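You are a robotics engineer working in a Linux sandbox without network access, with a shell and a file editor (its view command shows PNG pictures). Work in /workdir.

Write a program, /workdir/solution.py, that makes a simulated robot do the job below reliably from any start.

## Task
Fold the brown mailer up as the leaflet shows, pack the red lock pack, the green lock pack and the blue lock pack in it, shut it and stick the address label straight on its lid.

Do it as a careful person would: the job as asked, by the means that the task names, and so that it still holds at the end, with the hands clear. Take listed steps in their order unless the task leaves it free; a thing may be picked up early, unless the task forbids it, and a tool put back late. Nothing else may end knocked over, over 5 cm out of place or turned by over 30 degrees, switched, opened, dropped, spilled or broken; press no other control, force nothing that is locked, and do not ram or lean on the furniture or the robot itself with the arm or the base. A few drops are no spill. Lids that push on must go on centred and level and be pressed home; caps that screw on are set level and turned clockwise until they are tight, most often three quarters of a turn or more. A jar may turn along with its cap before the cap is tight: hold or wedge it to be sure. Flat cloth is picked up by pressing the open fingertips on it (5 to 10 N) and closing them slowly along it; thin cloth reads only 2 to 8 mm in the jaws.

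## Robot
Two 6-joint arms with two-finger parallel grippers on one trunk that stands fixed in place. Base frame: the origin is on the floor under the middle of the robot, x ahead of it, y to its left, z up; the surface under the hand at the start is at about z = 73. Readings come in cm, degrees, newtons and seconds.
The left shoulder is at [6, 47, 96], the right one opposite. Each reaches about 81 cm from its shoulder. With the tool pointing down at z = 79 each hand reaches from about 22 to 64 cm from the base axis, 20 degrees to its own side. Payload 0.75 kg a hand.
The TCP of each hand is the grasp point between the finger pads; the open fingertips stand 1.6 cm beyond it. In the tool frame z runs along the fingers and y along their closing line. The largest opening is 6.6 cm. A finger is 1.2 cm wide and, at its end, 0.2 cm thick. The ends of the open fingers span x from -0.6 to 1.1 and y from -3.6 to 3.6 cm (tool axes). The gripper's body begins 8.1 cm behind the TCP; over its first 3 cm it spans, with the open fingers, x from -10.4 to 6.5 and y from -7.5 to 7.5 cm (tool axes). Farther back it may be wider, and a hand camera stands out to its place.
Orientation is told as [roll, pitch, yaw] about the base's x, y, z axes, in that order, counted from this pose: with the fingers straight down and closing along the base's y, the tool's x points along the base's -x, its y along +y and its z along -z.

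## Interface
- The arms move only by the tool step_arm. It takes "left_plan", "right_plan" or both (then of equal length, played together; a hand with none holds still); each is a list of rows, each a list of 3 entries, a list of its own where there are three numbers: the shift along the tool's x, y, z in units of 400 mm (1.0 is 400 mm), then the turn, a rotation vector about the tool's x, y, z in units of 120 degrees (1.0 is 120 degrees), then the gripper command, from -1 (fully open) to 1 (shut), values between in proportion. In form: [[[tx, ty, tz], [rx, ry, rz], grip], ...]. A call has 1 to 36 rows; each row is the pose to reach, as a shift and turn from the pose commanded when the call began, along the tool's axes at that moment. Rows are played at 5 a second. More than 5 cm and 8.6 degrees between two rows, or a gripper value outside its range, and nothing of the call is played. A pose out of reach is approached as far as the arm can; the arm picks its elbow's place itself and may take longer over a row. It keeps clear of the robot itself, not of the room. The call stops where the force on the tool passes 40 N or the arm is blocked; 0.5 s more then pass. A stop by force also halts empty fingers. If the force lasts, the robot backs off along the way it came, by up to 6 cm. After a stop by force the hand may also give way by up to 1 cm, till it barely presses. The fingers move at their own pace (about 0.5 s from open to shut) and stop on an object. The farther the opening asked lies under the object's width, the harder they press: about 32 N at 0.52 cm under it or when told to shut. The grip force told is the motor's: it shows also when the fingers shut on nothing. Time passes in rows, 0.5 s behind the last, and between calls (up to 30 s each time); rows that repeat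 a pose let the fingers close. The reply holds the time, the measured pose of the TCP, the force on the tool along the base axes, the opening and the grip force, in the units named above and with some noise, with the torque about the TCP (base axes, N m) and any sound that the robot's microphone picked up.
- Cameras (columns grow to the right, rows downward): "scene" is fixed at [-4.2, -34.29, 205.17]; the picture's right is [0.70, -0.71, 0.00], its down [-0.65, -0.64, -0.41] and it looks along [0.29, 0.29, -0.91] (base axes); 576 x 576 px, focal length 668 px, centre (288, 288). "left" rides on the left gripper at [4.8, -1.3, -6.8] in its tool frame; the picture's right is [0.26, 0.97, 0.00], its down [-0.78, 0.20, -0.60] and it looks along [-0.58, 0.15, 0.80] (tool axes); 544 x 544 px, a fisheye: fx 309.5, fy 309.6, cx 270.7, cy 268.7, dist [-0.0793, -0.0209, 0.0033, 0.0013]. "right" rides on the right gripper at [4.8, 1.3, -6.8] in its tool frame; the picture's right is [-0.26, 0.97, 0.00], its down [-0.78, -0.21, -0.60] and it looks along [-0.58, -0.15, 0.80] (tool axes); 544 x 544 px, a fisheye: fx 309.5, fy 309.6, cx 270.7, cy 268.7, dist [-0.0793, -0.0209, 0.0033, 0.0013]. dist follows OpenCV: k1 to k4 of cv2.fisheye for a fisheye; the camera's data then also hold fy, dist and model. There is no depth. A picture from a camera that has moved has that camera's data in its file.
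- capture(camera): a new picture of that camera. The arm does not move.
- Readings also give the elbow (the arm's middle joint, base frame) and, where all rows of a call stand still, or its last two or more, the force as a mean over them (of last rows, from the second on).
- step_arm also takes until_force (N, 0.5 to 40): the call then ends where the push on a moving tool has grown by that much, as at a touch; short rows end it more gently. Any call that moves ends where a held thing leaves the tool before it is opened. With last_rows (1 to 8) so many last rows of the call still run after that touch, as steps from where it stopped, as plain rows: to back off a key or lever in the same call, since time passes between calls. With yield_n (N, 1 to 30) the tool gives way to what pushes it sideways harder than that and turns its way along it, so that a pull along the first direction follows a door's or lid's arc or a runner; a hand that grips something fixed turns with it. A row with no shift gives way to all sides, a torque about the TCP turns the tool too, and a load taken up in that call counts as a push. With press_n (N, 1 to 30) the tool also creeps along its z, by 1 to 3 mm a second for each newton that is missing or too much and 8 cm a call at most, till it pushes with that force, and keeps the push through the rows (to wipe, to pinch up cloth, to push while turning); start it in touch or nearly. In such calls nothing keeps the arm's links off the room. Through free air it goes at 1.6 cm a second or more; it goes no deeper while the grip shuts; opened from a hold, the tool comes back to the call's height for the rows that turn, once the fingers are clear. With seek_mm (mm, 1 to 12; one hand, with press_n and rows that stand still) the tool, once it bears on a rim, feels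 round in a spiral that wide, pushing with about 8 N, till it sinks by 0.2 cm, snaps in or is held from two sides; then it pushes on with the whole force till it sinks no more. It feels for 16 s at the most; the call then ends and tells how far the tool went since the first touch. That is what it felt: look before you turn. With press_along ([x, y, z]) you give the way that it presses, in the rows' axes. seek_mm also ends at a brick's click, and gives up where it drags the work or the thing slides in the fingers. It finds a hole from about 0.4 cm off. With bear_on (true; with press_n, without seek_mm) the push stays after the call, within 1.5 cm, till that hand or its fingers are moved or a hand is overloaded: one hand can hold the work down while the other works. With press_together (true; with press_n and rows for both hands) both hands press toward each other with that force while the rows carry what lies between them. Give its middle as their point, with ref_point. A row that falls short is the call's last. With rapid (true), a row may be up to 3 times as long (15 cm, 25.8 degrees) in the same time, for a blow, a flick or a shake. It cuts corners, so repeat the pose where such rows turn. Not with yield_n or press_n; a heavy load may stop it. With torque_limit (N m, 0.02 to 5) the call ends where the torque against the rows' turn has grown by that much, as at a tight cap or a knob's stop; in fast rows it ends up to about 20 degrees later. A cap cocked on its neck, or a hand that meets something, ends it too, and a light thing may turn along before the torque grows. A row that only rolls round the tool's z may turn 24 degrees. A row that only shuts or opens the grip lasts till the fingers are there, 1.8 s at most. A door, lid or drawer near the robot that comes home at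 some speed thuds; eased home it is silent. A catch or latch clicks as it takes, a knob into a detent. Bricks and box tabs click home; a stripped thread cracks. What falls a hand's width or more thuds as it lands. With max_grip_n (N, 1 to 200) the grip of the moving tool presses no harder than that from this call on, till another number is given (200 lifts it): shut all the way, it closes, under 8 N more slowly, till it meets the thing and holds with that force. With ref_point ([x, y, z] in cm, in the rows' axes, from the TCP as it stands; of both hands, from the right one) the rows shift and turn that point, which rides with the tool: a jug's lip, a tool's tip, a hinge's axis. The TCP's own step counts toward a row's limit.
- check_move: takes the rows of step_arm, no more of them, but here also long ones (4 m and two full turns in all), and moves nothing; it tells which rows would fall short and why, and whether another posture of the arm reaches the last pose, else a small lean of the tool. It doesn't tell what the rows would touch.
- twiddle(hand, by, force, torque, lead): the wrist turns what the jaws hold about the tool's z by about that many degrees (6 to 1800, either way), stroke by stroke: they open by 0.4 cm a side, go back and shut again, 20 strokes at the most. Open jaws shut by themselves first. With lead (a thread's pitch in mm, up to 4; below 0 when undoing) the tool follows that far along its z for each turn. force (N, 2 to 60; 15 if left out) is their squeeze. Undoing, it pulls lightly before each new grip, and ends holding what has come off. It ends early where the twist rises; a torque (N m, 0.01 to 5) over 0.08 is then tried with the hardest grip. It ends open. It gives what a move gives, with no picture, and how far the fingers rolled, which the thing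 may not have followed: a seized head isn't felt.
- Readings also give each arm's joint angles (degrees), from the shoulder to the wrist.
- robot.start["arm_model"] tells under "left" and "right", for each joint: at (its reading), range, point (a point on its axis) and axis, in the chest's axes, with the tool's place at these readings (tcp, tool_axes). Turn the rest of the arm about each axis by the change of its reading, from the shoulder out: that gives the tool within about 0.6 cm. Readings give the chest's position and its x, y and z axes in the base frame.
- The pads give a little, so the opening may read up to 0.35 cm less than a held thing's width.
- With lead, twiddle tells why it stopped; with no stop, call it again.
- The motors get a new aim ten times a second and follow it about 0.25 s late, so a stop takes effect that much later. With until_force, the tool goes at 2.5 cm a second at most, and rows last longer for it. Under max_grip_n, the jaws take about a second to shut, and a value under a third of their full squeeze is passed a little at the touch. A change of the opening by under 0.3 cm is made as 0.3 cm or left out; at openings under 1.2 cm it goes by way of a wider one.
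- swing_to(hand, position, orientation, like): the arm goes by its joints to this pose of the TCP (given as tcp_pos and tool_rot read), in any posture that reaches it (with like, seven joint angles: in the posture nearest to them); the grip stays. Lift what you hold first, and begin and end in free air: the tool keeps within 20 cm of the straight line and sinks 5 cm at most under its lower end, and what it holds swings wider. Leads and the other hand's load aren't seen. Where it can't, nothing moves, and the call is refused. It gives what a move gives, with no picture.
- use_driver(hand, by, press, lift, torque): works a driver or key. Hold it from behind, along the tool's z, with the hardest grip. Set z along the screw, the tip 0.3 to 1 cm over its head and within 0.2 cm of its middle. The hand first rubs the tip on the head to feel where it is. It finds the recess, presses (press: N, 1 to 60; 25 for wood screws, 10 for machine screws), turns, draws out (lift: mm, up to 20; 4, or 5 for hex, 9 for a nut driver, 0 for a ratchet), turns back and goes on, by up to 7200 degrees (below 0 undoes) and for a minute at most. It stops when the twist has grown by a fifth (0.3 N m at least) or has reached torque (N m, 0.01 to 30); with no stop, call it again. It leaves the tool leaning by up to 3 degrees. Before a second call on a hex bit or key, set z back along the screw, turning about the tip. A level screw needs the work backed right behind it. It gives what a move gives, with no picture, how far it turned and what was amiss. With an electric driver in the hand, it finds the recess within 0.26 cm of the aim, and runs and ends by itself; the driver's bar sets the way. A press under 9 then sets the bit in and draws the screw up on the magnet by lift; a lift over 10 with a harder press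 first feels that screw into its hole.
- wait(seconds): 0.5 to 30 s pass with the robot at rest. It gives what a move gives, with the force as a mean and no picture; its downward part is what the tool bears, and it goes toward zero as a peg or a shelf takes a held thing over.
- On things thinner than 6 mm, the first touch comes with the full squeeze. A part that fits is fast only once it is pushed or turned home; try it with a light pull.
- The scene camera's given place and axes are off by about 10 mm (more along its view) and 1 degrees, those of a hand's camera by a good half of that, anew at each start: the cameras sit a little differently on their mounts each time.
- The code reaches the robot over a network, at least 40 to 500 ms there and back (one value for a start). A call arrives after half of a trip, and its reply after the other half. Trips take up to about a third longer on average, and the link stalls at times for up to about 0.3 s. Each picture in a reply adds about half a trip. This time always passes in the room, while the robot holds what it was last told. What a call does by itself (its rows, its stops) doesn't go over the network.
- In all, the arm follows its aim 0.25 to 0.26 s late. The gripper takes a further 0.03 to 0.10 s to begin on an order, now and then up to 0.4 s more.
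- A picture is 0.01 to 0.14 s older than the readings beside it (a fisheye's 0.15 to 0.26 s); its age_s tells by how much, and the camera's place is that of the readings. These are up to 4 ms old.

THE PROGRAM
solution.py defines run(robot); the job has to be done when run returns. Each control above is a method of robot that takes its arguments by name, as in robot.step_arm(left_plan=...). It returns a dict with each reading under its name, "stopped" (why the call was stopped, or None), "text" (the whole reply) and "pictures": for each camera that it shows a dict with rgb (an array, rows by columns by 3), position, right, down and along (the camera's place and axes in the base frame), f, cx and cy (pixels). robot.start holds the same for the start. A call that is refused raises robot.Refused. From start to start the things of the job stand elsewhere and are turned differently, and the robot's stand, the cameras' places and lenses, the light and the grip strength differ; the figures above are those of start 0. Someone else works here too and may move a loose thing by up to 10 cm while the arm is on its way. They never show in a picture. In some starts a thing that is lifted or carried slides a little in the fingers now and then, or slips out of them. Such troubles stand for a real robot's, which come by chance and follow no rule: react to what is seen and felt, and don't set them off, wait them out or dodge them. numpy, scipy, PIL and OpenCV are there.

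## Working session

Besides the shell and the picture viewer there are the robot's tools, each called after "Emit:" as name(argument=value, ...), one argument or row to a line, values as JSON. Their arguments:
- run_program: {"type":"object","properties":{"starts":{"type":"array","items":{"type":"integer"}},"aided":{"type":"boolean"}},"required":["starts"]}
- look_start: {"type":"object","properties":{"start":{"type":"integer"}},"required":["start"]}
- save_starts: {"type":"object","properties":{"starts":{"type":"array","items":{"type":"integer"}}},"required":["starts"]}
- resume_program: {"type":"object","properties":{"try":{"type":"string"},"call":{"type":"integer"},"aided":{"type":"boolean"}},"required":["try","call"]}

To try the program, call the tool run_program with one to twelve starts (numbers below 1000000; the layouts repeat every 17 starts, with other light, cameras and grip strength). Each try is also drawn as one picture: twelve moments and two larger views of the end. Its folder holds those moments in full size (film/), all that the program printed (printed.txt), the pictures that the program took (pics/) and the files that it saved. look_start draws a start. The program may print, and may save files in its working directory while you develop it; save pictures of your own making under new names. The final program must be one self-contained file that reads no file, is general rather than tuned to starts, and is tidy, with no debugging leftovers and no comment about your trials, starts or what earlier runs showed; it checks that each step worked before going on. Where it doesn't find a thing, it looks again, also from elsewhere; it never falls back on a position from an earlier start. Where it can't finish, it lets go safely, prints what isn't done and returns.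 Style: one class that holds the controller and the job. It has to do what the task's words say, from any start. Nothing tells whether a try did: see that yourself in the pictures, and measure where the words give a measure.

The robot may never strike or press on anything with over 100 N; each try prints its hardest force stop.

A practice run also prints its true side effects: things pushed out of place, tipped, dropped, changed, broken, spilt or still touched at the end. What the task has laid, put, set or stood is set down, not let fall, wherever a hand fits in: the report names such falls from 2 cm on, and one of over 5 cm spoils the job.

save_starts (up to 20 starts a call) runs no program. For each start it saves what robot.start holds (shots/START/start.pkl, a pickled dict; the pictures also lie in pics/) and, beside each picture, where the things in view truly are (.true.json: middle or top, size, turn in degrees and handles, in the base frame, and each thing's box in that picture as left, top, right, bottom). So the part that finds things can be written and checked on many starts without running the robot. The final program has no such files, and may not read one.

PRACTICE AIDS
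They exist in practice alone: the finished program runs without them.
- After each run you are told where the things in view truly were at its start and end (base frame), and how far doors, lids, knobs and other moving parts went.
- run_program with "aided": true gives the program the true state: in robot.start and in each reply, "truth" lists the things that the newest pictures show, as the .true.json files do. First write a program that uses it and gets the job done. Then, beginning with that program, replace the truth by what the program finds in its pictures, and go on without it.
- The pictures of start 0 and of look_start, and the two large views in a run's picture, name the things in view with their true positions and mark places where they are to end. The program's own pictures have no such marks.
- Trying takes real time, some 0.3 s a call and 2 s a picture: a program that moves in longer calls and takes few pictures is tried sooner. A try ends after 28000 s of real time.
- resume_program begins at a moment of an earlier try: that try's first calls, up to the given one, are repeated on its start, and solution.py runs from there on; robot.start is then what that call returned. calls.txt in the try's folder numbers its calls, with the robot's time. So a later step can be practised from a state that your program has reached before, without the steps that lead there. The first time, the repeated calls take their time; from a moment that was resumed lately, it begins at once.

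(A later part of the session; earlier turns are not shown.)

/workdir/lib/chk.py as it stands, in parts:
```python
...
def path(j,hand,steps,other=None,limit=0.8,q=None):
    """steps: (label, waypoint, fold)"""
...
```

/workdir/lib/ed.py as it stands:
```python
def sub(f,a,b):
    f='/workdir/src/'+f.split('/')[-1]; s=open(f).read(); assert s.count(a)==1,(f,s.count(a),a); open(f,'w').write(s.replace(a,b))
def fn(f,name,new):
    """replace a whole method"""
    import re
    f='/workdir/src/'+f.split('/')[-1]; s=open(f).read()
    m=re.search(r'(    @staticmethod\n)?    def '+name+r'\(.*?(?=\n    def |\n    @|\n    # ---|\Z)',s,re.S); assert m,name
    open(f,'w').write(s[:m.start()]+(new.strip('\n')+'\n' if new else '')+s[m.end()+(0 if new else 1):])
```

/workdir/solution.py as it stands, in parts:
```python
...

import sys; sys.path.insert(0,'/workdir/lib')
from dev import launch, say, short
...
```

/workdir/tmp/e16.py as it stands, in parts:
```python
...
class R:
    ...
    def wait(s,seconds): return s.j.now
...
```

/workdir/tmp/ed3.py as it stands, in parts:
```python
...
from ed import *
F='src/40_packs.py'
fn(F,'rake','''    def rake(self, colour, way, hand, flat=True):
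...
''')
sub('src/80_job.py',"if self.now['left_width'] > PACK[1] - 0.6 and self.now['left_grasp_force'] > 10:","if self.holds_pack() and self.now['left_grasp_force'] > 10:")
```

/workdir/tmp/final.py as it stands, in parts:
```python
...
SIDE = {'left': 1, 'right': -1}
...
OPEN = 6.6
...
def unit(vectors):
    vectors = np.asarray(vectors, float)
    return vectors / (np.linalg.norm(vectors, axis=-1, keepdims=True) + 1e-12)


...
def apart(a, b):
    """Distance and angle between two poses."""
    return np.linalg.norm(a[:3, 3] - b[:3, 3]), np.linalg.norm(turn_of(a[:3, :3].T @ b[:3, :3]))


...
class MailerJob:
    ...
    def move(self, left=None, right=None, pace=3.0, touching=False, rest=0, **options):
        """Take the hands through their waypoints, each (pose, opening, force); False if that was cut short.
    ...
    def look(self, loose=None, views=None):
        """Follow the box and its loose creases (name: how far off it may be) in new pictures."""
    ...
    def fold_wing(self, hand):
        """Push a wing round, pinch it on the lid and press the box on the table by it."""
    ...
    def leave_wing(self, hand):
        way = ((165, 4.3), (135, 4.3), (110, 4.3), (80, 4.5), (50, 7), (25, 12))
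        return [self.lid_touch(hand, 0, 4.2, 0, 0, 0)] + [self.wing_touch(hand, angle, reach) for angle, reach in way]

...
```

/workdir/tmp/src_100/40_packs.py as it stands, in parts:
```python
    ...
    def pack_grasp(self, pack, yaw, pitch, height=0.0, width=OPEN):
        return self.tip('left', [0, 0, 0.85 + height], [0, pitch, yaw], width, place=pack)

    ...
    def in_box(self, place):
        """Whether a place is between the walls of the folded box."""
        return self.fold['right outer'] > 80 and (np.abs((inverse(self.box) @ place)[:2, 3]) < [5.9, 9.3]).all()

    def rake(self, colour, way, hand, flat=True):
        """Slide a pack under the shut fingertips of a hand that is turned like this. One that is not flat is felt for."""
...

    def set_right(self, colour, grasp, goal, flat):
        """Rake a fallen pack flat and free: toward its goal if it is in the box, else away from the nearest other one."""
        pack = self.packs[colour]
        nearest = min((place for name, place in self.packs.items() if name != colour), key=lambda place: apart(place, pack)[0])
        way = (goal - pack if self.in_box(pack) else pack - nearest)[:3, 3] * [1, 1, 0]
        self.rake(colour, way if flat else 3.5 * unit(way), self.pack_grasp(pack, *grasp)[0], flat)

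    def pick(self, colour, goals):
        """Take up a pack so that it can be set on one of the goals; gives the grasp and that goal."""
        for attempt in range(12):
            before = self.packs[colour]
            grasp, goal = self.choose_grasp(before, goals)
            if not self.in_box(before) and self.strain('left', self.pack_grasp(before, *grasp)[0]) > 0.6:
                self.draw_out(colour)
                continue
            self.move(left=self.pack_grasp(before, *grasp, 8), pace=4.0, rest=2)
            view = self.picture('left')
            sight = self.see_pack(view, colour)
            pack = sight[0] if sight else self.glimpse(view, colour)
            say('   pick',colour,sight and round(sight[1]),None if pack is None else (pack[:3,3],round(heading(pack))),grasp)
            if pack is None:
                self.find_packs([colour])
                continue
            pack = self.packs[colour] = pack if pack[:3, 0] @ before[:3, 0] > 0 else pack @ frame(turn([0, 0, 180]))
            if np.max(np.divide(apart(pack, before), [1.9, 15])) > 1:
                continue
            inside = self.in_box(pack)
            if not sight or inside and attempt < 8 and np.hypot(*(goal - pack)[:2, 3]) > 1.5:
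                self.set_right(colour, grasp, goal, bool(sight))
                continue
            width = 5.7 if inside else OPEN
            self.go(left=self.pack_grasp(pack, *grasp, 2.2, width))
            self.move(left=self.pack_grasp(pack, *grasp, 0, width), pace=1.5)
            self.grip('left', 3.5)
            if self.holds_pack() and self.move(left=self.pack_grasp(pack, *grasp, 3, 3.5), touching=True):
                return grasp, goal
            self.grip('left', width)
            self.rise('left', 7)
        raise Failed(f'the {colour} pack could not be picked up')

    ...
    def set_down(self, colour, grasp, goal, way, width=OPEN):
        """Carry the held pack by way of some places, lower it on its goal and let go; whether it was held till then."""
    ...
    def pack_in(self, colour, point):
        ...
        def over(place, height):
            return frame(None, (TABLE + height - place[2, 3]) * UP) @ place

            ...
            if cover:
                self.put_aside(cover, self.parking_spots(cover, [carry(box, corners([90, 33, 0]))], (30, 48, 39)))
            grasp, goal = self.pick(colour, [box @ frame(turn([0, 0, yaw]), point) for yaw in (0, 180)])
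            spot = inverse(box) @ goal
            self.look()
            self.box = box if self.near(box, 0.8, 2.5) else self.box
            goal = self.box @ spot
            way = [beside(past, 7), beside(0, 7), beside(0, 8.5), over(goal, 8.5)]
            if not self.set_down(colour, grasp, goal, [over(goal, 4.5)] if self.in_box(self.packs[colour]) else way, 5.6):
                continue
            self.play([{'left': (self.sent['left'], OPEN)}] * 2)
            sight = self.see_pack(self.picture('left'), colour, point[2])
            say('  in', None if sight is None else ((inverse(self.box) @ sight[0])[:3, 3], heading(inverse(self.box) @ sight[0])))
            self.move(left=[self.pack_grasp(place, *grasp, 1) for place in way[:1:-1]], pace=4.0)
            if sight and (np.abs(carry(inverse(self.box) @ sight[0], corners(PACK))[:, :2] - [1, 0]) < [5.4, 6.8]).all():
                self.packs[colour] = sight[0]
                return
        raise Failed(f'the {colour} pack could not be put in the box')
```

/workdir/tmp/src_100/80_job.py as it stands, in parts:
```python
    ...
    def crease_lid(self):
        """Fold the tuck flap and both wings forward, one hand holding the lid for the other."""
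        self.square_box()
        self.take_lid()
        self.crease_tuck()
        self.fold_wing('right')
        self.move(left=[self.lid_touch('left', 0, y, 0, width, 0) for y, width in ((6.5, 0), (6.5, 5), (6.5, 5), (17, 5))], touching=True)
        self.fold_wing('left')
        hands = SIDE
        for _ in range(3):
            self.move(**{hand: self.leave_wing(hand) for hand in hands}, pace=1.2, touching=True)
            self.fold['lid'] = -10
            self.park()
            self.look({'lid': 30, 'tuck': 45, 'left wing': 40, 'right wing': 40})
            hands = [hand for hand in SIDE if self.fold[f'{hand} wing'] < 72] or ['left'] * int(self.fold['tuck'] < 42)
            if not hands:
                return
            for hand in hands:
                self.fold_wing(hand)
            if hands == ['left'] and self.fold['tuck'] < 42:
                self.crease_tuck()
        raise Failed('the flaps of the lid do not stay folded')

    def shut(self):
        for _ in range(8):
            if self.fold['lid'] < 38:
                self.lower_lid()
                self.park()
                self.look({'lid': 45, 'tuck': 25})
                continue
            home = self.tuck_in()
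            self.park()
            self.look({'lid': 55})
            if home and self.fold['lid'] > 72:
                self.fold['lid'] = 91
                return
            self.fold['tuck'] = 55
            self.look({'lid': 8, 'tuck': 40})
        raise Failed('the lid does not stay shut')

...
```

```bash
cd /workdir && cat lib/ed.py && cat > tmp/ed4.py <<'EOF'
import sys; sys.path.insert(0,'/workdir/lib')
from ed import sub, fn
P='src/40_packs.py'; J='src/80_job.py'
fn(P,'set_right','''    def set_right(self, colour, grasp, goal):
        """Rake a fallen pack flat: toward its goal if it is in the box, else away from the nearest other one."""
        pack = self.packs[colour]
        nearest = min((place for name, place in self.packs.items() if name != colour), key=lambda place: apart(place, pack)[0])
        way = (goal - pack if self.in_box(pack) else pack - nearest)[:3, 3] * [1, 1, 0]
        self.rake(colour, 3.5 * unit(way), self.pack_grasp(pack, *grasp)[0], flat=False)
''')
sub(P,'''            inside = self.in_box(pack)
            if not sight or inside and attempt < 8 and np.hypot(*(goal - pack)[:2, 3]) > 1.5:
                self.set_right(colour, grasp, goal, bool(sight))
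                continue
            width = 5.7 if inside else OPEN
''','''            if not sight:
                self.set_right(colour, grasp, goal)
                continue
            width = 5.7 if self.in_box(pack) else OPEN
''')
sub(P,'for attempt in range(12):\n            before','for _ in range(12):\n            before')
sub(P,'''            if not self.set_down(colour, grasp, goal, [over(goal, 4.5)] if self.in_box(self.packs[colour]) else way, 5.6):
                continue
''','''            start = [over(self.packs[colour], 8.5)] if self.in_box(self.packs[colour]) else way[:-1]
            if not self.set_down(colour, grasp, goal, start + way[-1:], 5.6):
                continue
''')
sub(J,'''        self.fold_wing('left')
        hands = SIDE
        for _ in range(3):
            self.move(**{hand: self.leave_wing(hand)''','''        self.fold_wing('left')
        self.set_flaps(SIDE)

    def set_flaps(self, hands):
        """Give the wings that these hands pinch time to set, let go, and fold again what springs back too far."""
        for _ in range(3):
            self.now = self.robot.wait(seconds=14)
            self.move(**{hand: self.leave_wing(hand)''')
sub(J,"if self.fold[f'{hand} wing'] < 72]","if self.fold[f'{hand} wing'] < 84]")
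sub(J,'''                self.look({'lid': 45, 'tuck': 25})
                continue
''','''                self.look({'lid': 45, 'tuck': 25})
                if self.fold['lid'] < 10:  # a wing has landed on its side wall
                    for hand in SIDE:
                        self.fold_wing(hand)
                    self.set_flaps(SIDE)
                continue
''')
EOF
python3 tmp/ed4.py && cat final.py && python3 final.py && python3 -m py_compile solution.py && wc solution.py && grep -nE 'say\(|peek|where\(' solution.py | head; cat src/20_vision.py | sed -n 1,341p
```

```text
def sub(f,a,b):
    f='/workdir/src/'+f.split('/')[-1]; s=open(f).read(); assert s.count(a)==1,(f,s.count(a),a); open(f,'w').write(s.replace(a,b))
def fn(f,name,new):
    """replace a whole method"""
    import re
    f='/workdir/src/'+f.split('/')[-1]; s=open(f).read()
    m=re.search(r'(    @staticmethod\n)?    def '+name+r'\(.*?(?=\n    def |\n    @|\n    # ---|\Z)',s,re.S); assert m,name
    open(f,'w').write(s[:m.start()]+(new.strip('\n')+'\n' if new else '')+s[m.end()+(0 if new else 1):])
"""Build the finished program from src/ without the practice lines."""
import glob,re,sys
out=[]
for line in ''.join(open(f).read() for f in sorted(glob.glob('/workdir/src/[0-8]*.py'))).split('\n'):
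    if re.match(r'\s*(say\(|self\.peek\(|self\.where\(|lab\()',line): continue
    out.append(line)
text='\n'.join(out).rstrip('\n')+'\n\n\ndef run(robot):\n    MailerJob(robot).run()\n'
assert not re.search(r'\b(say|peek|where|lab)\(',text.replace('np.where(','')), re.findall(r'.*\b(?:say|peek|lab)\(.*',text)
compile(text,'solution.py','exec')
open(sys.argv[1] if len(sys.argv)>1 else '/workdir/solution.py','w').write(text)
  1991  13489 112095 solution.py
539:        beyond, gap = np.where(flip, two, one), np.where(flip, far, near) - np.linalg.norm(points - eye, axis=1)
562:        score = np.where(free[:, None], outline, inner) * ~covered[:, 8:-8]
564:        found = score[np.arange(len(best)), best] > np.where(free, 0.4, 0.25)
601:                weight = edges['found'] * np.where(edges['free'], 1, 0.4) / (1 + ((miss + slope @ step) / scale) ** 2)
619:            evidence = np.where(view['hidden'] > 0.5, 0, 2 * view['card'] - 1)
682:            finger = np.argwhere(parts == np.bincount(parts[-1], minlength=2)[1:].argmax() + 1)[:, ::-1] + [x, y]
739:        return [np.argwhere((parts == part) & (strong | faint))[:, ::-1]
786:        rim = np.argwhere(seen > cv2.erode(seen, np.ones((3, 3), np.uint8)))[::2, ::-1]
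792:            return np.r_[np.where(free, miss, np.maximum(miss, 0)), 0.3 * (x[:2] - middle[:2])]
819:        light = np.where(self.sample(view['hidden'], pixels, 1) > 0.5, np.nan, self.sample(view['light'], pixels))
    # ------------------------------------------------------------------ pictures

    @staticmethod
    def camera_pose(shot):
        axes = np.stack([shot['right'], shot['down'], shot['along']], 1)
        return frame(Rotation.from_matrix(axes).as_matrix(), shot['position'])

    def picture(self, hand):
        return self.develop(hand, self.robot.capture(camera=hand)['pictures'][hand])

    def develop(self, hand, shot):
        """A view: the picture, its camera's true pose, its colours and what the hands may hide."""
        joints = self.joints(hand, self.camera_pose(shot) @ inverse(self.mount[hand]))
        view = dict(hand=hand, joints=joints, lens=np.array(shot['dist']), rgb=shot['rgb'],
                    focus=np.array([shot['f'], shot['fy']]), centre=np.array([shot['cx'], shot['cy']]))
        self.place_camera(view)
        smooth = np.log(gaussian_filter(shot['rgb'].astype(np.float32), (0.8, 0.8, 0)) + 4)
        view['light'] = smooth.mean(-1)
        view['hidden'] = self.hidden_by_hands(view)
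        tint = np.stack([smooth[..., 0] - smooth[..., 2], smooth[..., 0] - smooth[..., 1]], -1)
        if hand not in self.grey:
            self.grey[hand] = self.table_tint(view, tint)
        warm, red = np.moveaxis(tint - self.grey[hand], -1, 0)
        view['warm'], view['red'] = warm, red
        view['card'] = (np.clip((warm - 0.08) / 0.24, 0, 1) * np.clip((0.62 * warm + 0.14 - red) / 0.08, 0, 1)
                        * np.clip((view['light'] - 2.9) / 0.3, 0, 1))
        return view

    def place_camera(self, view):
        hand = view['hand']
        view['pose'] = self.forward(hand, view['joints'] + self.offset[hand]) @ self.mount[hand] @ self.mount_error[hand]

    def table_tint(self, view, tint):
        """The colour cast of this camera, from the greyer part of what lies on the table."""
        spots = np.array([[x, y, TABLE] for x in range(20, 60) for y in range(-30, 30)])
        pixels = self.project(view, spots)
        clear = (self.sample(view['hidden'], pixels, 1) < 0.5) & (self.sample(view['light'], pixels) > 4.2)
        tints = np.stack([self.sample(tint[..., k], pixels[clear]) for k in range(2)], 1)
        return np.median(tints[tints[:, 0] < np.percentile(tints[:, 0], 10) + 0.15], axis=0)

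    @staticmethod
    def project(view, points, pose=None):
        seen = carry(inverse(view['pose'] if pose is None else pose), points)
        radius = np.hypot(seen[..., 0], seen[..., 1]) + 1e-9
        angle = np.arctan2(radius, seen[..., 2])
        near = np.minimum(angle, 1.3)
        bent = near * np.polyval(np.r_[view['lens'][::-1], 1], near * near) + angle - near
        return view['centre'] + view['focus'] * seen[..., :2] * (bent / radius)[..., None]

    @staticmethod
    def rays(view, pixels):
        """Directions in the base frame along which these pixels look."""
        flat = (np.asarray(pixels, float) - view['centre']) / view['focus']
        bent = np.linalg.norm(flat, axis=-1, keepdims=True) + 1e-9
        angles = np.linspace(0, 1.3, 200)
        angle = np.interp(bent, angles * np.polyval(np.r_[view['lens'][::-1], 1], angles ** 2), angles)
        return np.concatenate([flat / bent * np.sin(angle), np.cos(angle)], -1) @ view['pose'][:3, :3].T

    @staticmethod
    def sample(image, pixels, beyond=0.0):
        return map_coordinates(image, [pixels[..., 1], pixels[..., 0]], order=1, cval=beyond)

    @staticmethod
    def hand_blocks(width, body=True):
        """The corners of the convex blocks that make up a hand, in its tool frame."""
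        def block(*levels):
            return np.array([[x, y, z] for xs, ys, z in levels for x in xs for y in ys])

        blocks = []
        for s in (1, -1):
            tip = ((-0.3, 0.8), s * (width / 2 + np.array([0, 0.2])), 1.6)
            root = ((-2.7, 2.7), s * (width / 2 + np.array([0.4, 2.8])), -5.3)
            slide = ((-2.7, 2.7), s * (width / 2 + np.array([-1.0, 3.6])), -7.8)
            blocks += [block(tip, root), block(root, slide)]
        if body:
            blocks += [block(((-2.5, 2), (-7.6, 7.6), -7.8), ((-2.5, 2), (-7.6, 7.6), -10.6)),
                       block(((2, 6.6), (-3, 3), -6.8), ((2, 6.6), (-3, 3), -10.5)),
                       block(((-11.8, -2), (-2.4, 2.4), -9.2), ((-11.8, -2), (-2.4, 2.4), -14.3)),
                       block(((-3.5, 3.5), (-3.5, 3.5), -10.6), ((-3.5, 3.5), (-3.5, 3.5), -24))]
        return blocks

    def hidden_by_hands(self, view):
        """A mask of what the hands or the robot's platform may cover, and of the picture's dark rim."""
        hand, mask = view['hand'], np.zeros(view['rgb'].shape[:2], np.uint8)
        own = view['pose'] @ inverse(self.mount[hand] @ self.mount_error[hand])
        blocks = [carry(own, block) for block in self.hand_blocks(self.now[hand + '_width'], body=False)]
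        blocks += [carry(self.tool(OTHER[hand]), block) for block in self.hand_blocks(self.now[OTHER[hand] + '_width'])]
        blocks += [np.array([[x, y + dy, z] for x in (8, 18) for dy in (0, 10) for z in (77.5, 83.7)])
                   for y in range(-50, 50, 10)]
        shares = np.linspace(0, 1, 7)[:, None, None, None]
        for block in blocks:
            points = (block[:, None] * shares + block[None] * (1 - shares)).reshape(-1, 3)
            ahead = unit(carry(inverse(view['pose']), points))[:, 2] > 0.25
            if ahead.sum() > 2:
                cv2.fillConvexPoly(mask, cv2.convexHull(self.project(view, points[ahead]).astype(np.int32)), 1)
        rows, columns = np.indices(mask.shape)
        mask[np.hypot(columns - view['centre'][0], rows - view['centre'][1]) > 292] = 1
        return cv2.dilate(mask, np.ones((13, 13), np.uint8)).astype(np.float32)

    # ------------------------------------------------------------------ the mailer in pictures

    def prepare_blank(self):
        """A map of which panel lies where on the flat blank, and sample points along all outlines."""
        self.panel_map = np.full((1280, 1280), -1, np.int16)
        rim = []
        for index, (_, _, _, outline) in enumerate(PANELS.values()):
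            outline = np.array(outline, float)
            cv2.fillPoly(self.panel_map, [np.round((outline[:, ::-1] + 32) * 20).astype(np.int32)], index)
            for a, b in zip(outline, np.roll(outline, -1, 0)):
                length = np.linalg.norm(b - a)
                if length > 1.2:
                    rim += [[index, *(a + (b - a) * share / length), CARD / 2, *(b - a) / length, 0]
                            for share in np.linspace(0.4, length - 0.4, int(length / 0.55))]
        rim = np.array(rim)
        self.rings = [np.array([[*np.add(a, np.subtract(b, a) * share), CARD / 2] for a, b in zip(outline, outline[1:] + outline[:1])
                                for share in (0, 0.25, 0.5, 0.75)]) for *_, outline in PANELS.values()]
        self.rim_panel, self.rim_point, self.rim_along = rim[:, 0].astype(int), rim[:, 1:4], rim[:, 4:]

    @staticmethod
    def panel_poses(box, fold):
        """For each panel, the pose that takes the flat blank's coordinates to where it is."""
        poses = {'base': box}
        for name, (parent, crease, (x, y), _) in list(PANELS.items())[1:]:
            pivot, cross = np.array([x * crease, y * crease, CARD / 2]), np.array([[0, 0, -x], [0, 0, -y], [x, y, 0]])
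            rotation = np.eye(3) + sin(fold[name]) * cross + (1 - cos(fold[name])) * cross @ cross
            poses[name] = poses[parent] @ frame(rotation, pivot - rotation @ pivot)
        return np.array(list(poses.values()))

    def first_hit(self, poses, eye, directions):
        """For each ray, the index of the nearest panel that it meets (-1 for none) and how far off that is."""
        hit, depth = np.full(len(directions), -1), np.full(len(directions), np.inf)
        for index, pose in enumerate(poses):
            start, along = (eye - pose[:3, 3]) @ pose[:3, :3], directions @ pose[:3, :3]
            reach = (CARD / 2 - start[2]) / (along[:, 2] + 1e-9)
            cells = np.clip((start[:2] + reach[:, None] * along[:, :2] + 32) * 20 + 0.5, 0, 1279).astype(int)
            met = (self.panel_map[cells[:, 0], cells[:, 1]] == index) & (reach > 0) & (reach < depth)
            hit[met], depth[met] = index, reach[met]
        return hit, depth

    @staticmethod
    def placed(poses, panels, points):
        return np.einsum('nij,nj->ni', poses[panels, :3, :3], points) + poses[panels, :3, 3]

    def contour(self, view, poses):
        """The card's visible edges: panel, point on the blank, pixel, outward normal, and whether free of card behind."""
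        eye, panels = view['pose'][:3, 3], self.rim_panel
        points = self.placed(poses, panels, self.rim_point)
        along = np.einsum('nij,nj->ni', poses[panels, :3, :3], self.rim_along)
        sight = unit(points - eye)
        across = unit(np.cross(along, sight))
        (one, near), (two, far) = (self.first_hit(poses, eye, unit(sight + s * 0.013 * across)) for s in (1, -1))
        flip = one == panels
        across[flip] *= -1
        beyond, gap = np.where(flip, two, one), np.where(flip, far, near) - np.linalg.norm(points - eye, axis=1)
        normals = poses[:, :3, 2]
        flush = (beyond >= 0) & (np.abs((normals[panels] * normals[beyond]).sum(1)) > 0.93) & (np.abs(gap) < 1.0)
        keep = ((one == panels) != (two == panels)) & ~flush & (gap > -0.8)
        flat = self.rim_point + np.sign((normals[panels] * across).sum(1))[:, None] * [0, 0, CARD / 2]
        points = self.placed(poses, panels, flat)
        pixels = self.project(view, points)
        tangent = unit(self.project(view, points + 0.05 * along) - pixels)
        normal = tangent[:, ::-1] * [1, -1]
        normal *= np.sign(((self.project(view, points + 0.05 * across) - pixels) * normal).sum(1))[:, None]
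        keep &= self.sample(view['hidden'], pixels, 1) < 0.5
        return panels[keep], flat[keep], pixels[keep], normal[keep], beyond[keep] < 0

    def match_edges(self, view, poses, reach):
        """Where the picture shows each predicted edge, searched along its normal."""
        panels, flat, pixels, normal, free = self.contour(view, poses)
        steps = np.arange(-reach - 4, reach + 4.1, 0.5)
        line = pixels[:, None] + steps[:, None] * normal[:, None]
        card, light = self.sample(view['card'], line), self.sample(view['light'], line)
        covered = self.sample(view['hidden'], line, 1) > 0.5
        outline = 0.5 * (card[:, :-16] - card[:, 16:]) * 0.5 + 0.4 * (card[:, 4:-12] - card[:, 12:-4])
        outline += 0.35 * (card[:, 6:-10] - card[:, 10:-6])
        inner = np.minimum(np.abs(light[:, 6:-10] - light[:, 10:-6]) * 4, 1) * np.minimum(card[:, 2:-14], card[:, 14:-2])
        score = np.where(free[:, None], outline, inner) * ~covered[:, 8:-8]
        best = (score * (1 - 0.4 * (steps[8:-8] / reach) ** 2)).argmax(1)
        found = score[np.arange(len(best)), best] > np.where(free, 0.4, 0.25)
        return dict(panels=panels, flat=flat, normal=normal, free=free, found=found,
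                    pixels=pixels + steps[8:-8][best][:, None] * normal)

    def track(self, views, box, fold, loose=None, box_spread=3.0, camera_spread=(0.3, 0.08), reaches=(16, 10, 6, 4, 3)):
        """Fit the box's place, the loose creases (name: spread) and a small error of each camera to the edges.

        Gives the box, the creases, the cameras' poses and the last matches, with how far off each is.
        """
        loose = loose or {}
        spread = np.r_[box_spread * np.array([1, 1, 4]), list(loose.values()),
                       np.tile(np.repeat(camera_spread, 3), len(views))]

        def unpack(x):
            x = x * spread
            angles = {**fold, **{name: fold[name] + change for name, change in zip(loose, x[3:])}}
            errors = x[3 + len(loose):].reshape(-1, 6)
            cameras = [view['pose'] @ frame(turn(e[:3]), e[3:]) for view, e in zip(views, errors)]
            return box @ frame(turn([0, 0, x[2]]), [x[0], x[1], 0]), angles, cameras

        def misses(x):
            place, angles, cameras = unpack(x)
            poses = self.panel_poses(place, angles)
            return np.concatenate([((self.project(view, self.placed(poses, m['panels'], m['flat']), camera)
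                                     - m['pixels']) * m['normal']).sum(1)
                                   for view, camera, m in zip(views, cameras, matches)])

        x = np.zeros(len(spread))
        for reach in reaches:
            place, angles, cameras = unpack(x)
            poses = self.panel_poses(place, angles)
            matches = [self.match_edges({**view, 'pose': camera}, poses, reach) for view, camera in zip(views, cameras)]
            edges = {key: np.concatenate([m[key] for m in matches]) for key in ('panels', 'free', 'found')}
            miss = misses(x)
            slope = np.stack([(misses(x + 1e-3 * step) - miss) * 1e3 for step in np.eye(len(x))], 1)
            scale, step = max(1.0, reach / 4), np.zeros(len(x))
            for _ in range(8):
                weight = edges['found'] * np.where(edges['free'], 1, 0.4) / (1 + ((miss + slope @ step) / scale) ** 2)
                weighted = slope.T * weight / (3 * scale) ** 2
                step = -np.linalg.solve(weighted @ slope + np.eye(len(x)), weighted @ miss + x)
            x = x + step
        edges['miss'] = np.abs(misses(x))
        edges['good'] = edges['found'] & (edges['miss'] < 2)
        return (*unpack(x), edges)

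    def search(self, views, fold, around, span, turns, grain):
        """The place of the box, within a span of a guess, that best covers the brown in the views."""
        poses, probes = self.panel_poses(around, fold), []
        for view in views:
            panels, flat, pixels, normal, free = self.contour({**view, 'hidden': 0 * view['hidden']}, poses)
            take = np.flatnonzero(free)[::max(1, free.sum() // 70)]
            points = self.placed(poses, panels[take], flat[take])
            depth = np.linalg.norm(points - view['pose'][:3, 3], axis=1, keepdims=True)
            outward = unit(self.rays(view, pixels[take] + 2 * normal[take]) - self.rays(view, pixels[take]))
            inside, outside = (carry(inverse(around), points + s * outward * (0.6 * grain + 0.01 * depth)) for s in (-1, 1))
            evidence = np.where(view['hidden'] > 0.5, 0, 2 * view['card'] - 1)
            probes.append((view, gaussian_filter(evidence, 2), inside, outside))
        steps = np.arange(-span, span + 0.01, grain)
        shifts = np.array([[x, y, 0] for x in steps for y in steps])
        best, most = around, -np.inf
        for yaw in turns:
            turned, score = around @ frame(turn([0, 0, yaw])), 0
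            for view, evidence, inside, outside in probes:
                card, clear = (self.sample(evidence, self.project(view, carry(turned, points) + shifts[:, None]))
                               for points in (inside, outside))
                score = score + (card + np.minimum(card, -clear)).sum(1)
            if score.max() > most:
                best, most = frame(None, shifts[score.argmax()]) @ turned, score.max()
        return best

    def cover(self, views, box, fold):
        """How many more brown pixels than others the mailer would cover in these views."""
        points = [carry(pose, ring) for pose, ring in zip(self.panel_poses(box, fold), self.rings)]
        ends, total = np.cumsum([len(ring) for ring in self.rings])[:-1], 0.0
        for view in views:
            mask = np.zeros(view['card'].shape, np.uint8)
            for ring in np.split(np.round(self.project(view, np.concatenate(points)) * 4).astype(np.int32), ends):
                cv2.fillPoly(mask, [ring], 1, shift=2)
            total += ((2 * view['card'] - 1) * (1 - view['hidden']))[mask > 0].sum()
        return total

    def scan(self, views, box, fold, name, span):
        """The angle of a crease, within a span of the expected one, that suits the views best."""
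        moving = [NAMES.index(name)]
        for index, (parent, *_) in enumerate(PANELS.values()):
            moving += [index] * (parent in [NAMES[other] for other in moving])

        def score(angle):
            angles = {**fold, name: angle}
            matches = [self.match_edges(view, self.panel_poses(box, angles), 3) for view in views]
            edges = sum((m['found'][np.isin(m['panels'], moving)] - 0.45).sum() for m in matches)
            return self.cover(views, box, angles) + 60 * edges - 4 * abs(angle - fold[name])

        return max([fold[name], *(angle for angle in range(-55, 126, 5) if abs(angle - fold[name]) <= span)], key=score)

    # ------------------------------------------------------------------ calibration

    def calibrate(self):
        """Find the flat blank, and from views of it the joints' offsets and the cameras' seats."""
        stations = (([33, 17, 92], [0, 10, 0]), ([31, 14, 85], [0, 0, -45]), ([32, 13, 85], [32, 0, 0]),
                    ([33, 17, 85], [25, 0, 90]), ([31, 18, 85], [0, 0, 75]))
        views = []
        for point, angles in stations:
            self.move(**{hand: self.tip(hand, np.subtract(point, TABLE * UP), angles, OPEN, place=FLOOR)
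                         for hand in SIDE}, pace=4.0, rest=2)
            views += [self.picture(hand) for hand in SIDE]
        if not self.adjust(views):
            raise Failed('the flat mailer was not found')
        return views

    def see_fingertips(self, views):
        """The pixels of the open fingers' outermost corners, which stay dark in all views of one hand."""
        light = np.max([view['light'] for view in views], 0)
        expected, found = self.project(views[0], TIPS, self.mount[views[0]['hand']]), []
        for pixel, other in zip(expected, expected[::-1]):
            x, y = np.round(pixel).astype(int) - 40
            patch = light[y:y + 90, x:x + 80]
            parts = cv2.connectedComponents((patch < np.percentile(patch, [4, 70]).mean()).astype(np.uint8))[1]
            finger = np.argwhere(parts == np.bincount(parts[-1], minlength=2)[1:].argmax() + 1)[:, ::-1] + [x, y]
            reach = finger @ [0.6 * np.sign(other[0] - pixel[0]), -1]
            found.append(finger[reach > reach.max() - 1].mean(0) if len(finger) else pixel)
        return np.array(found)

    def sight_blank(self, view, span):
        """The camera's pose in the box frame, from a view of the flat blank; None if its edges don't fit."""
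        start = self.search([view], self.fold, self.box, span, np.arange(-3, 3.1) * span, span / 4)
        _, _, (camera,), edges = self.track([view], start, self.fold, box_spread=1e-3, camera_spread=(span, span / 3),
                                            reaches=(24, 20, 14, 9, 6, 4, 3))
        return inverse(start) @ camera if edges['good'].sum() > max(40, 0.4 * len(edges['good'])) else None

    def adjust(self, views):
        """Fit the joints' offsets, the cameras' seats and the blank's place to these views; whether they agree."""
        own = {hand: [view for view in views if view['hand'] == hand] for hand in SIDE}
        tips = {hand: self.see_fingertips(own[hand]) for hand in SIDE}
        spread = np.tile([1.2, 1.2, 1.5, 2.5, 2.5, 2.5, 0.6, 0.6, 0.6, 0.4, 0.4, 0.7], 2)

        def misses(x):
            self.box, found = on_table(*x[:3]), []
            for hand, values in zip(SIDE, x[3:].reshape(2, 12)):
                self.offset[hand], self.mount_error[hand] = values[:6], frame(turn(values[6:9]), values[9:])
                found += [*(self.project(own[hand][0], TIPS, self.mount[hand] @ self.mount_error[hand]) - tips[hand]).ravel() / 2]
            for view in views:
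                self.place_camera(view)
            for view, seen in sightings:
                error = view['pose'] @ inverse(self.box @ seen)
                below = np.r_[view['pose'][:2, 3] + 6 * view['pose'][:2, 2], TABLE]
                found += [*(carry(error, below) - below) / 0.1, *turn_of(error[:3, :3]) / 0.4]
            return np.r_[x[3:] / spread, found]

        sightings = []
        x = least_squares(misses, np.zeros(27)).x
        misses(x)
        box = self.search(views[:2], self.fold, on_table(28, 0, 5), 18, range(-48, 49, 6), 2.0)
        x[:3] = *box[:2, 3], heading(box)
        for span in (3, 1.5):
            misses(x)
            sightings = [(view, seen) for view in views for seen in [self.sight_blank(view, span)] if seen is not None]
            for loss in ('linear', 'soft_l1'):
                x = least_squares(misses, x, loss=loss, f_scale=1.5).x
        errors = np.linalg.norm(misses(x)[32:].reshape(-1, 6), axis=1)
        say('   calibrated',misses(x)[24:32].round(1),errors.round(1),self.offset,{h:m[:3,3] for h,m in self.mount_error.items()})
        return all(sum(view['hand'] == hand and error < 5 for (view, _), error in zip(sightings, errors)) >= 4
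                   for hand in SIDE)
```

Emit:
run_program(
  starts=[100,101,102,103,104,105,106,107,108,109,110,111],
)

```text
start 100: the program ran to its end; ended at 1175 s after 469 calls; force stops 0; side effects: order label is still touched; picture: runs/101_start100/film.png
truly, at the start (base frame, cm): brown mailer middle [31.3, -6.9, 73.1], turned -68.0 degrees; red lock pack middle [26.6, 17.4, 74.2], turned 4.0 degrees; brown mailer inside top [31.7, -6.7, 73.3], turned -68.0 degrees; green lock pack middle [45.6, 18.6, 74.0], turned 179.0 degrees; blue lock pack middle [56.3, 17.9, 74.0], turned 160.0 degrees; address label middle [40.1, -35.3, 80.5], turned -99.0 degrees; brown mailer left lid wing middle [44.1, 9.6, 73.1], turned to 0.0 degrees (shut 90.0, open 0.0); brown mailer left back ear middle [35.3, 7.2, 73.1], turned to 0.0 degrees (shut 90.0, open 0.0); brown mailer right outer wall middle [35.9, -18.5, 73.1], turned to 0.0 degrees (shut 90.0, open 0.0); brown mailer left inner wall middle [24.1, 11.1, 73.1], turned to 0.0 degrees (shut 90.0, open 0.0); brown mailer left wall top middle [25.4, 8.0, 73.1], turned to -0.0 degrees (shut 90.0, open 0.0); brown mailer right wall top middle [37.2, -21.7, 73.1], turned to 0.0 degrees (shut 90.0, open 0.0); brown mailer front wall middle [22.9, -10.2, 73.2], turned to -0.0 degrees (shut 90.0, open 0.0); brown mailer right front ear middle [27.3, -21.0, 73.2], turned to -0.0 degrees (shut 90.0, open 0.0); brown mailer back wall middle [39.7, -3.5, 73.1], turned to 0.0 degrees (shut 90.0, open 0.0); brown mailer right back ear middle [43.9, -14.4, 73.1], turned to 0.0 degrees (shut 90.0, open 0.0)
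truly, at the end (base frame, cm): brown mailer middle [31.8, 5.7, 73.1], turned -69.0 degrees; red lock pack middle [32.4, 2.5, 74.3], turned -70.0 degrees; green lock pack middle [30.1, 8.1, 74.3], turned 111.0 degrees; blue lock pack middle [31.1, 5.4, 76.3], turned 110.0 degrees; address label middle [31.2, -18.6, 89.6], turned -152.0 degrees; brown mailer left lid wing middle [30.4, 13.8, 84.0], turned to 94.5 degrees (shut 90.0, open 0.0); brown mailer tuck flap middle [30.8, 5.3, 90.7], turned to 55.0 degrees (shut 90.0, open 0.0); brown mailer lid middle [35.3, 7.1, 84.8], turned to 22.1 degrees (shut 90.0, open 0.0); brown mailer left wall top middle [28.6, 14.2, 79.5], turned to 80.7 degrees (shut 90.0, open 0.0); brown mailer right lid wing middle [36.1, -0.8, 84.0], turned to 103.5 degrees (shut 90.0, open 0.0); brown mailer left back ear middle [31.6, 15.3, 76.2], turned to 89.5 degrees (shut 90.0, open 0.0); brown mailer right wall top middle [35.1, -2.7, 79.5], turned to 79.9 degrees (shut 90.0, open 0.0); brown mailer left inner wall middle [28.7, 13.8, 76.5], turned to 98.6 degrees (shut 90.0, open 0.0); brown mailer left outer wall middle [28.5, 14.5, 76.3], turned to 89.6 degrees (shut 90.0, open 0.0); brown mailer back wall middle [37.3, 7.9, 76.3], turned to 89.9 degrees (shut 90.0, open 0.0); brown mailer right outer wall middle [35.2, -3.0, 76.3], turned to 89.6 degrees (shut 90.0, open 0.0)
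truly, parts that move: brown mailer left lid wing turns from 90 (shut) to 0 (open) degrees: 0 at the start, 0 to 172 on the way, 94.5 at the end; brown mailer left back ear turns from 90 (shut) to 0 (open) degrees: 0 at the start, -78.8 to 150.7 on the way, 89.5 at the end; brown mailer right outer wall turns from 90 (shut) to 0 (open) degrees: 0 at the start, -0.4 to 90.4 on the way, 89.6 at the end; brown mailer left inner wall turns from 90 (shut) to 0 (open) degrees: 0 at the start, -0.1 to 110.7 on the way, 98.6 at the end; brown mailer left wall top turns from 90 (shut) to 0 (open) degrees: -0 at the start, -1.2 to 93.5 on the way, 80.7 at the end; brown mailer right wall top turns from 90 (shut) to 0 (open) degrees: 0 at the start, -0.7 to 97.8 on the way, 79.9 at the end; brown mailer front wall turns from 90 (shut) to 0 (open) degrees: -0 at the start, -0 to 154.9 on the way, 90.2 at the end; brown mailer right front ear turns from 90 (shut) to 0 (open) degrees: -0 at the start, -58.5 to 149.2 on the way, 89.5 at the end
Stopped, as the label was not found. Not done: labelling it.

start 101: the program ran to its end; ended at 1083 s after 448 calls; force stops 0; side effects: none; picture: runs/101_start101/film.png
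truly, at the start (base frame, cm): brown mailer middle [30.2, -8.3, 73.1], turned -96.0 degrees; red lock pack middle [26.3, 25.1, 74.0], turned 130.0 degrees; brown mailer inside top [30.6, -8.4, 73.3], turned -96.0 degrees; green lock pack middle [51.6, 20.4, 74.0], turned 109.0 degrees; blue lock pack middle [37.6, 21.4, 74.0], turned 167.0 degrees; address label middle [44.9, -34.2, 80.5], turned -113.0 degrees; brown mailer back wall middle [39.2, -9.3, 73.1], turned to -0.0 degrees (shut 90.0, open 0.0); brown mailer right back ear middle [37.8, -20.9, 73.1], turned to 0.0 degrees (shut 90.0, open 0.0); brown mailer lid middle [48.1, -10.3, 73.1], turned to -0.0 degrees (shut 90.0, open 0.0); brown mailer right lid wing middle [47.0, -20.8, 73.1], turned to 0.0 degrees (shut 90.0, open 0.0); brown mailer right outer wall middle [28.9, -20.8, 73.1], turned to -0.0 degrees (shut 90.0, open 0.0); brown mailer right wall top middle [28.5, -24.2, 73.1], turned to 0.0 degrees (shut 90.0, open 0.0); brown mailer left inner wall middle [32.4, 11.0, 73.1], turned to 0.0 degrees (shut 90.0, open 0.0); brown mailer left back ear middle [40.4, 2.2, 73.1], turned to 0.0 degrees (shut 90.0, open 0.0); brown mailer left lid wing middle [49.3, 0.1, 73.1], turned to 0.0 degrees (shut 90.0, open 0.0); brown mailer tuck flap middle [56.5, -11.3, 73.1], turned to -0.0 degrees (shut 90.0, open 0.0)
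truly, at the end (base frame, cm): brown mailer middle [39.9, 0.5, 73.1], turned -90.0 degrees; address label middle [39.9, -2.2, 79.4], turned -90.0 degrees; brown mailer right wall top middle [39.9, -8.5, 79.5], turned to 81.8 degrees (shut 90.0, open 0.0); brown mailer left wall top middle [39.9, 9.6, 79.5], turned to 82.7 degrees (shut 90.0, open 0.0); brown mailer right outer wall middle [39.9, -8.8, 76.3], turned to 89.6 degrees (shut 90.0, open 0.0); brown mailer right inner wall middle [39.9, -8.1, 76.4], turned to 97.5 degrees (shut 90.0, open 0.0); brown mailer right lid wing middle [40.0, -7.1, 76.9], turned to 103.1 degrees (shut 90.0, open 0.0); brown mailer left outer wall middle [39.9, 9.9, 76.3], turned to 89.6 degrees (shut 90.0, open 0.0); brown mailer left inner wall middle [39.9, 9.2, 76.4], turned to 96.6 degrees (shut 90.0, open 0.0); brown mailer left lid wing middle [40.0, 8.3, 76.9], turned to 100.9 degrees (shut 90.0, open 0.0); brown mailer left front ear middle [36.6, 9.6, 76.2], turned to 89.5 degrees (shut 90.0, open 0.0); brown mailer lid middle [40.0, 0.5, 79.2], turned to 91.5 degrees (shut 90.0, open 0.0); brown mailer back wall middle [45.8, 0.5, 76.3], turned to 90.8 degrees (shut 90.0, open 0.0); brown mailer tuck flap middle [34.3, 0.5, 76.2], turned to 88.1 degrees (shut 90.0, open 0.0); brown mailer front wall middle [34.0, 0.5, 76.3], turned to 89.4 degrees (shut 90.0, open 0.0); label feeder middle [48.4, -35.7, 76.7], turned -113.0 degrees
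truly, parts that move: brown mailer back wall turns from 90 (shut) to 0 (open) degrees: -0 at the start, -0.1 to 115.8 on the way, 90.8 at the end; brown mailer right back ear turns from 90 (shut) to 0 (open) degrees: 0 at the start, -45.5 to 137.4 on the way, 89.5 at the end; brown mailer lid turns from 90 (shut) to 0 (open) degrees: -0 at the start, -59.9 to 91.5 on the way, 91.5 at the end; brown mailer right lid wing turns from 90 (shut) to 0 (open) degrees: 0 at the start, 0 to 172 on the way, 103.1 at the end; brown mailer right outer wall turns from 90 (shut) to 0 (open) degrees: -0 at the start, -0.2 to 90.4 on the way, 89.6 at the end; brown mailer right wall top turns from 90 (shut) to 0 (open) degrees: 0 at the start, -0.5 to 98.3 on the way, 81.8 at the end; brown mailer left inner wall turns from 90 (shut) to 0 (open) degrees: 0 at the start, 0 to 109.5 on the way, 96.6 at the end; brown mailer left back ear turns from 90 (shut) to 0 (open) degrees: 0 at the start, -78.2 to 146.2 on the way, 89.5 at the end
The mailer is folded, packed, shut and labelled.

start 102: the program ran to its end; ended at 977 s after 423 calls; force stops 0; side effects: none; picture: runs/101_start102/film.png
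truly, at the start (base frame, cm): brown mailer middle [25.6, -6.6, 73.1], turned -99.0 degrees; red lock pack middle [24.1, 25.1, 74.0], turned -94.0 degrees; brown mailer inside top [26.0, -6.7, 73.3], turned -99.0 degrees; green lock pack middle [34.4, 27.2, 74.0], turned 88.0 degrees; blue lock pack middle [49.9, 16.1, 74.0], turned -44.0 degrees; address label middle [45.3, -35.6, 80.5], turned -74.0 degrees; brown mailer left inner wall middle [28.5, 12.6, 73.1], turned to 0.0 degrees (shut 90.0, open 0.0); brown mailer left wall top middle [28.0, 9.2, 73.1], turned to 0.0 degrees (shut 90.0, open 0.0); brown mailer left outer wall middle [27.5, 5.7, 73.1], turned to -0.0 degrees (shut 90.0, open 0.0); brown mailer left back ear middle [36.2, 3.5, 73.1], turned to 0.0 degrees (shut 90.0, open 0.0); brown mailer right back ear middle [32.6, -19.5, 73.1], turned to 0.0 degrees (shut 90.0, open 0.0); brown mailer back wall middle [34.5, -8.0, 73.1], turned to -0.0 degrees (shut 90.0, open 0.0); brown mailer left front ear middle [18.5, 6.2, 73.1], turned to -0.0 degrees (shut 90.0, open 0.0); brown mailer left lid wing middle [45.0, 1.0, 73.1], turned to 0.0 degrees (shut 90.0, open 0.0); brown mailer right outer wall middle [23.6, -19.0, 73.1], turned to -0.0 degrees (shut 90.0, open 0.0); brown mailer right lid wing middle [41.7, -19.8, 73.1], turned to 0.0 degrees (shut 90.0, open 0.0)
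truly, at the end (base frame, cm): brown mailer middle [39.9, 1.1, 73.1], turned -90.0 degrees; address label middle [39.9, -1.5, 79.4], turned -89.0 degrees; brown mailer left wall top middle [39.8, 10.1, 79.5], turned to 82.0 degrees (shut 90.0, open 0.0); brown mailer right wall top middle [40.0, -8.0, 79.5], turned to 81.5 degrees (shut 90.0, open 0.0); brown mailer left outer wall middle [39.8, 10.4, 76.3], turned to 89.6 degrees (shut 90.0, open 0.0); brown mailer left lid wing middle [39.9, 9.3, 76.9], turned to 89.1 degrees (shut 90.0, open 0.0); brown mailer right outer wall middle [40.0, -8.3, 76.3], turned to 89.6 degrees (shut 90.0, open 0.0); brown mailer left inner wall middle [39.8, 9.7, 76.4], turned to 97.3 degrees (shut 90.0, open 0.0); brown mailer right inner wall middle [40.0, -7.6, 76.5], turned to 97.8 degrees (shut 90.0, open 0.0); brown mailer right lid wing middle [40.1, -6.6, 76.9], turned to 103.1 degrees (shut 90.0, open 0.0); brown mailer left front ear middle [36.5, 10.0, 76.2], turned to 89.5 degrees (shut 90.0, open 0.0); brown mailer lid middle [40.0, 1.1, 79.2], turned to 91.5 degrees (shut 90.0, open 0.0); label feeder middle [48.9, -34.6, 76.7], turned -74.0 degrees; brown mailer back wall middle [45.8, 1.1, 76.3], turned to 90.8 degrees (shut 90.0, open 0.0); brown mailer tuck flap middle [34.3, 1.0, 76.2], turned to 88.1 degrees (shut 90.0, open 0.0); brown mailer front wall middle [34.0, 1.0, 76.3], turned to 89.5 degrees (shut 90.0, open 0.0)
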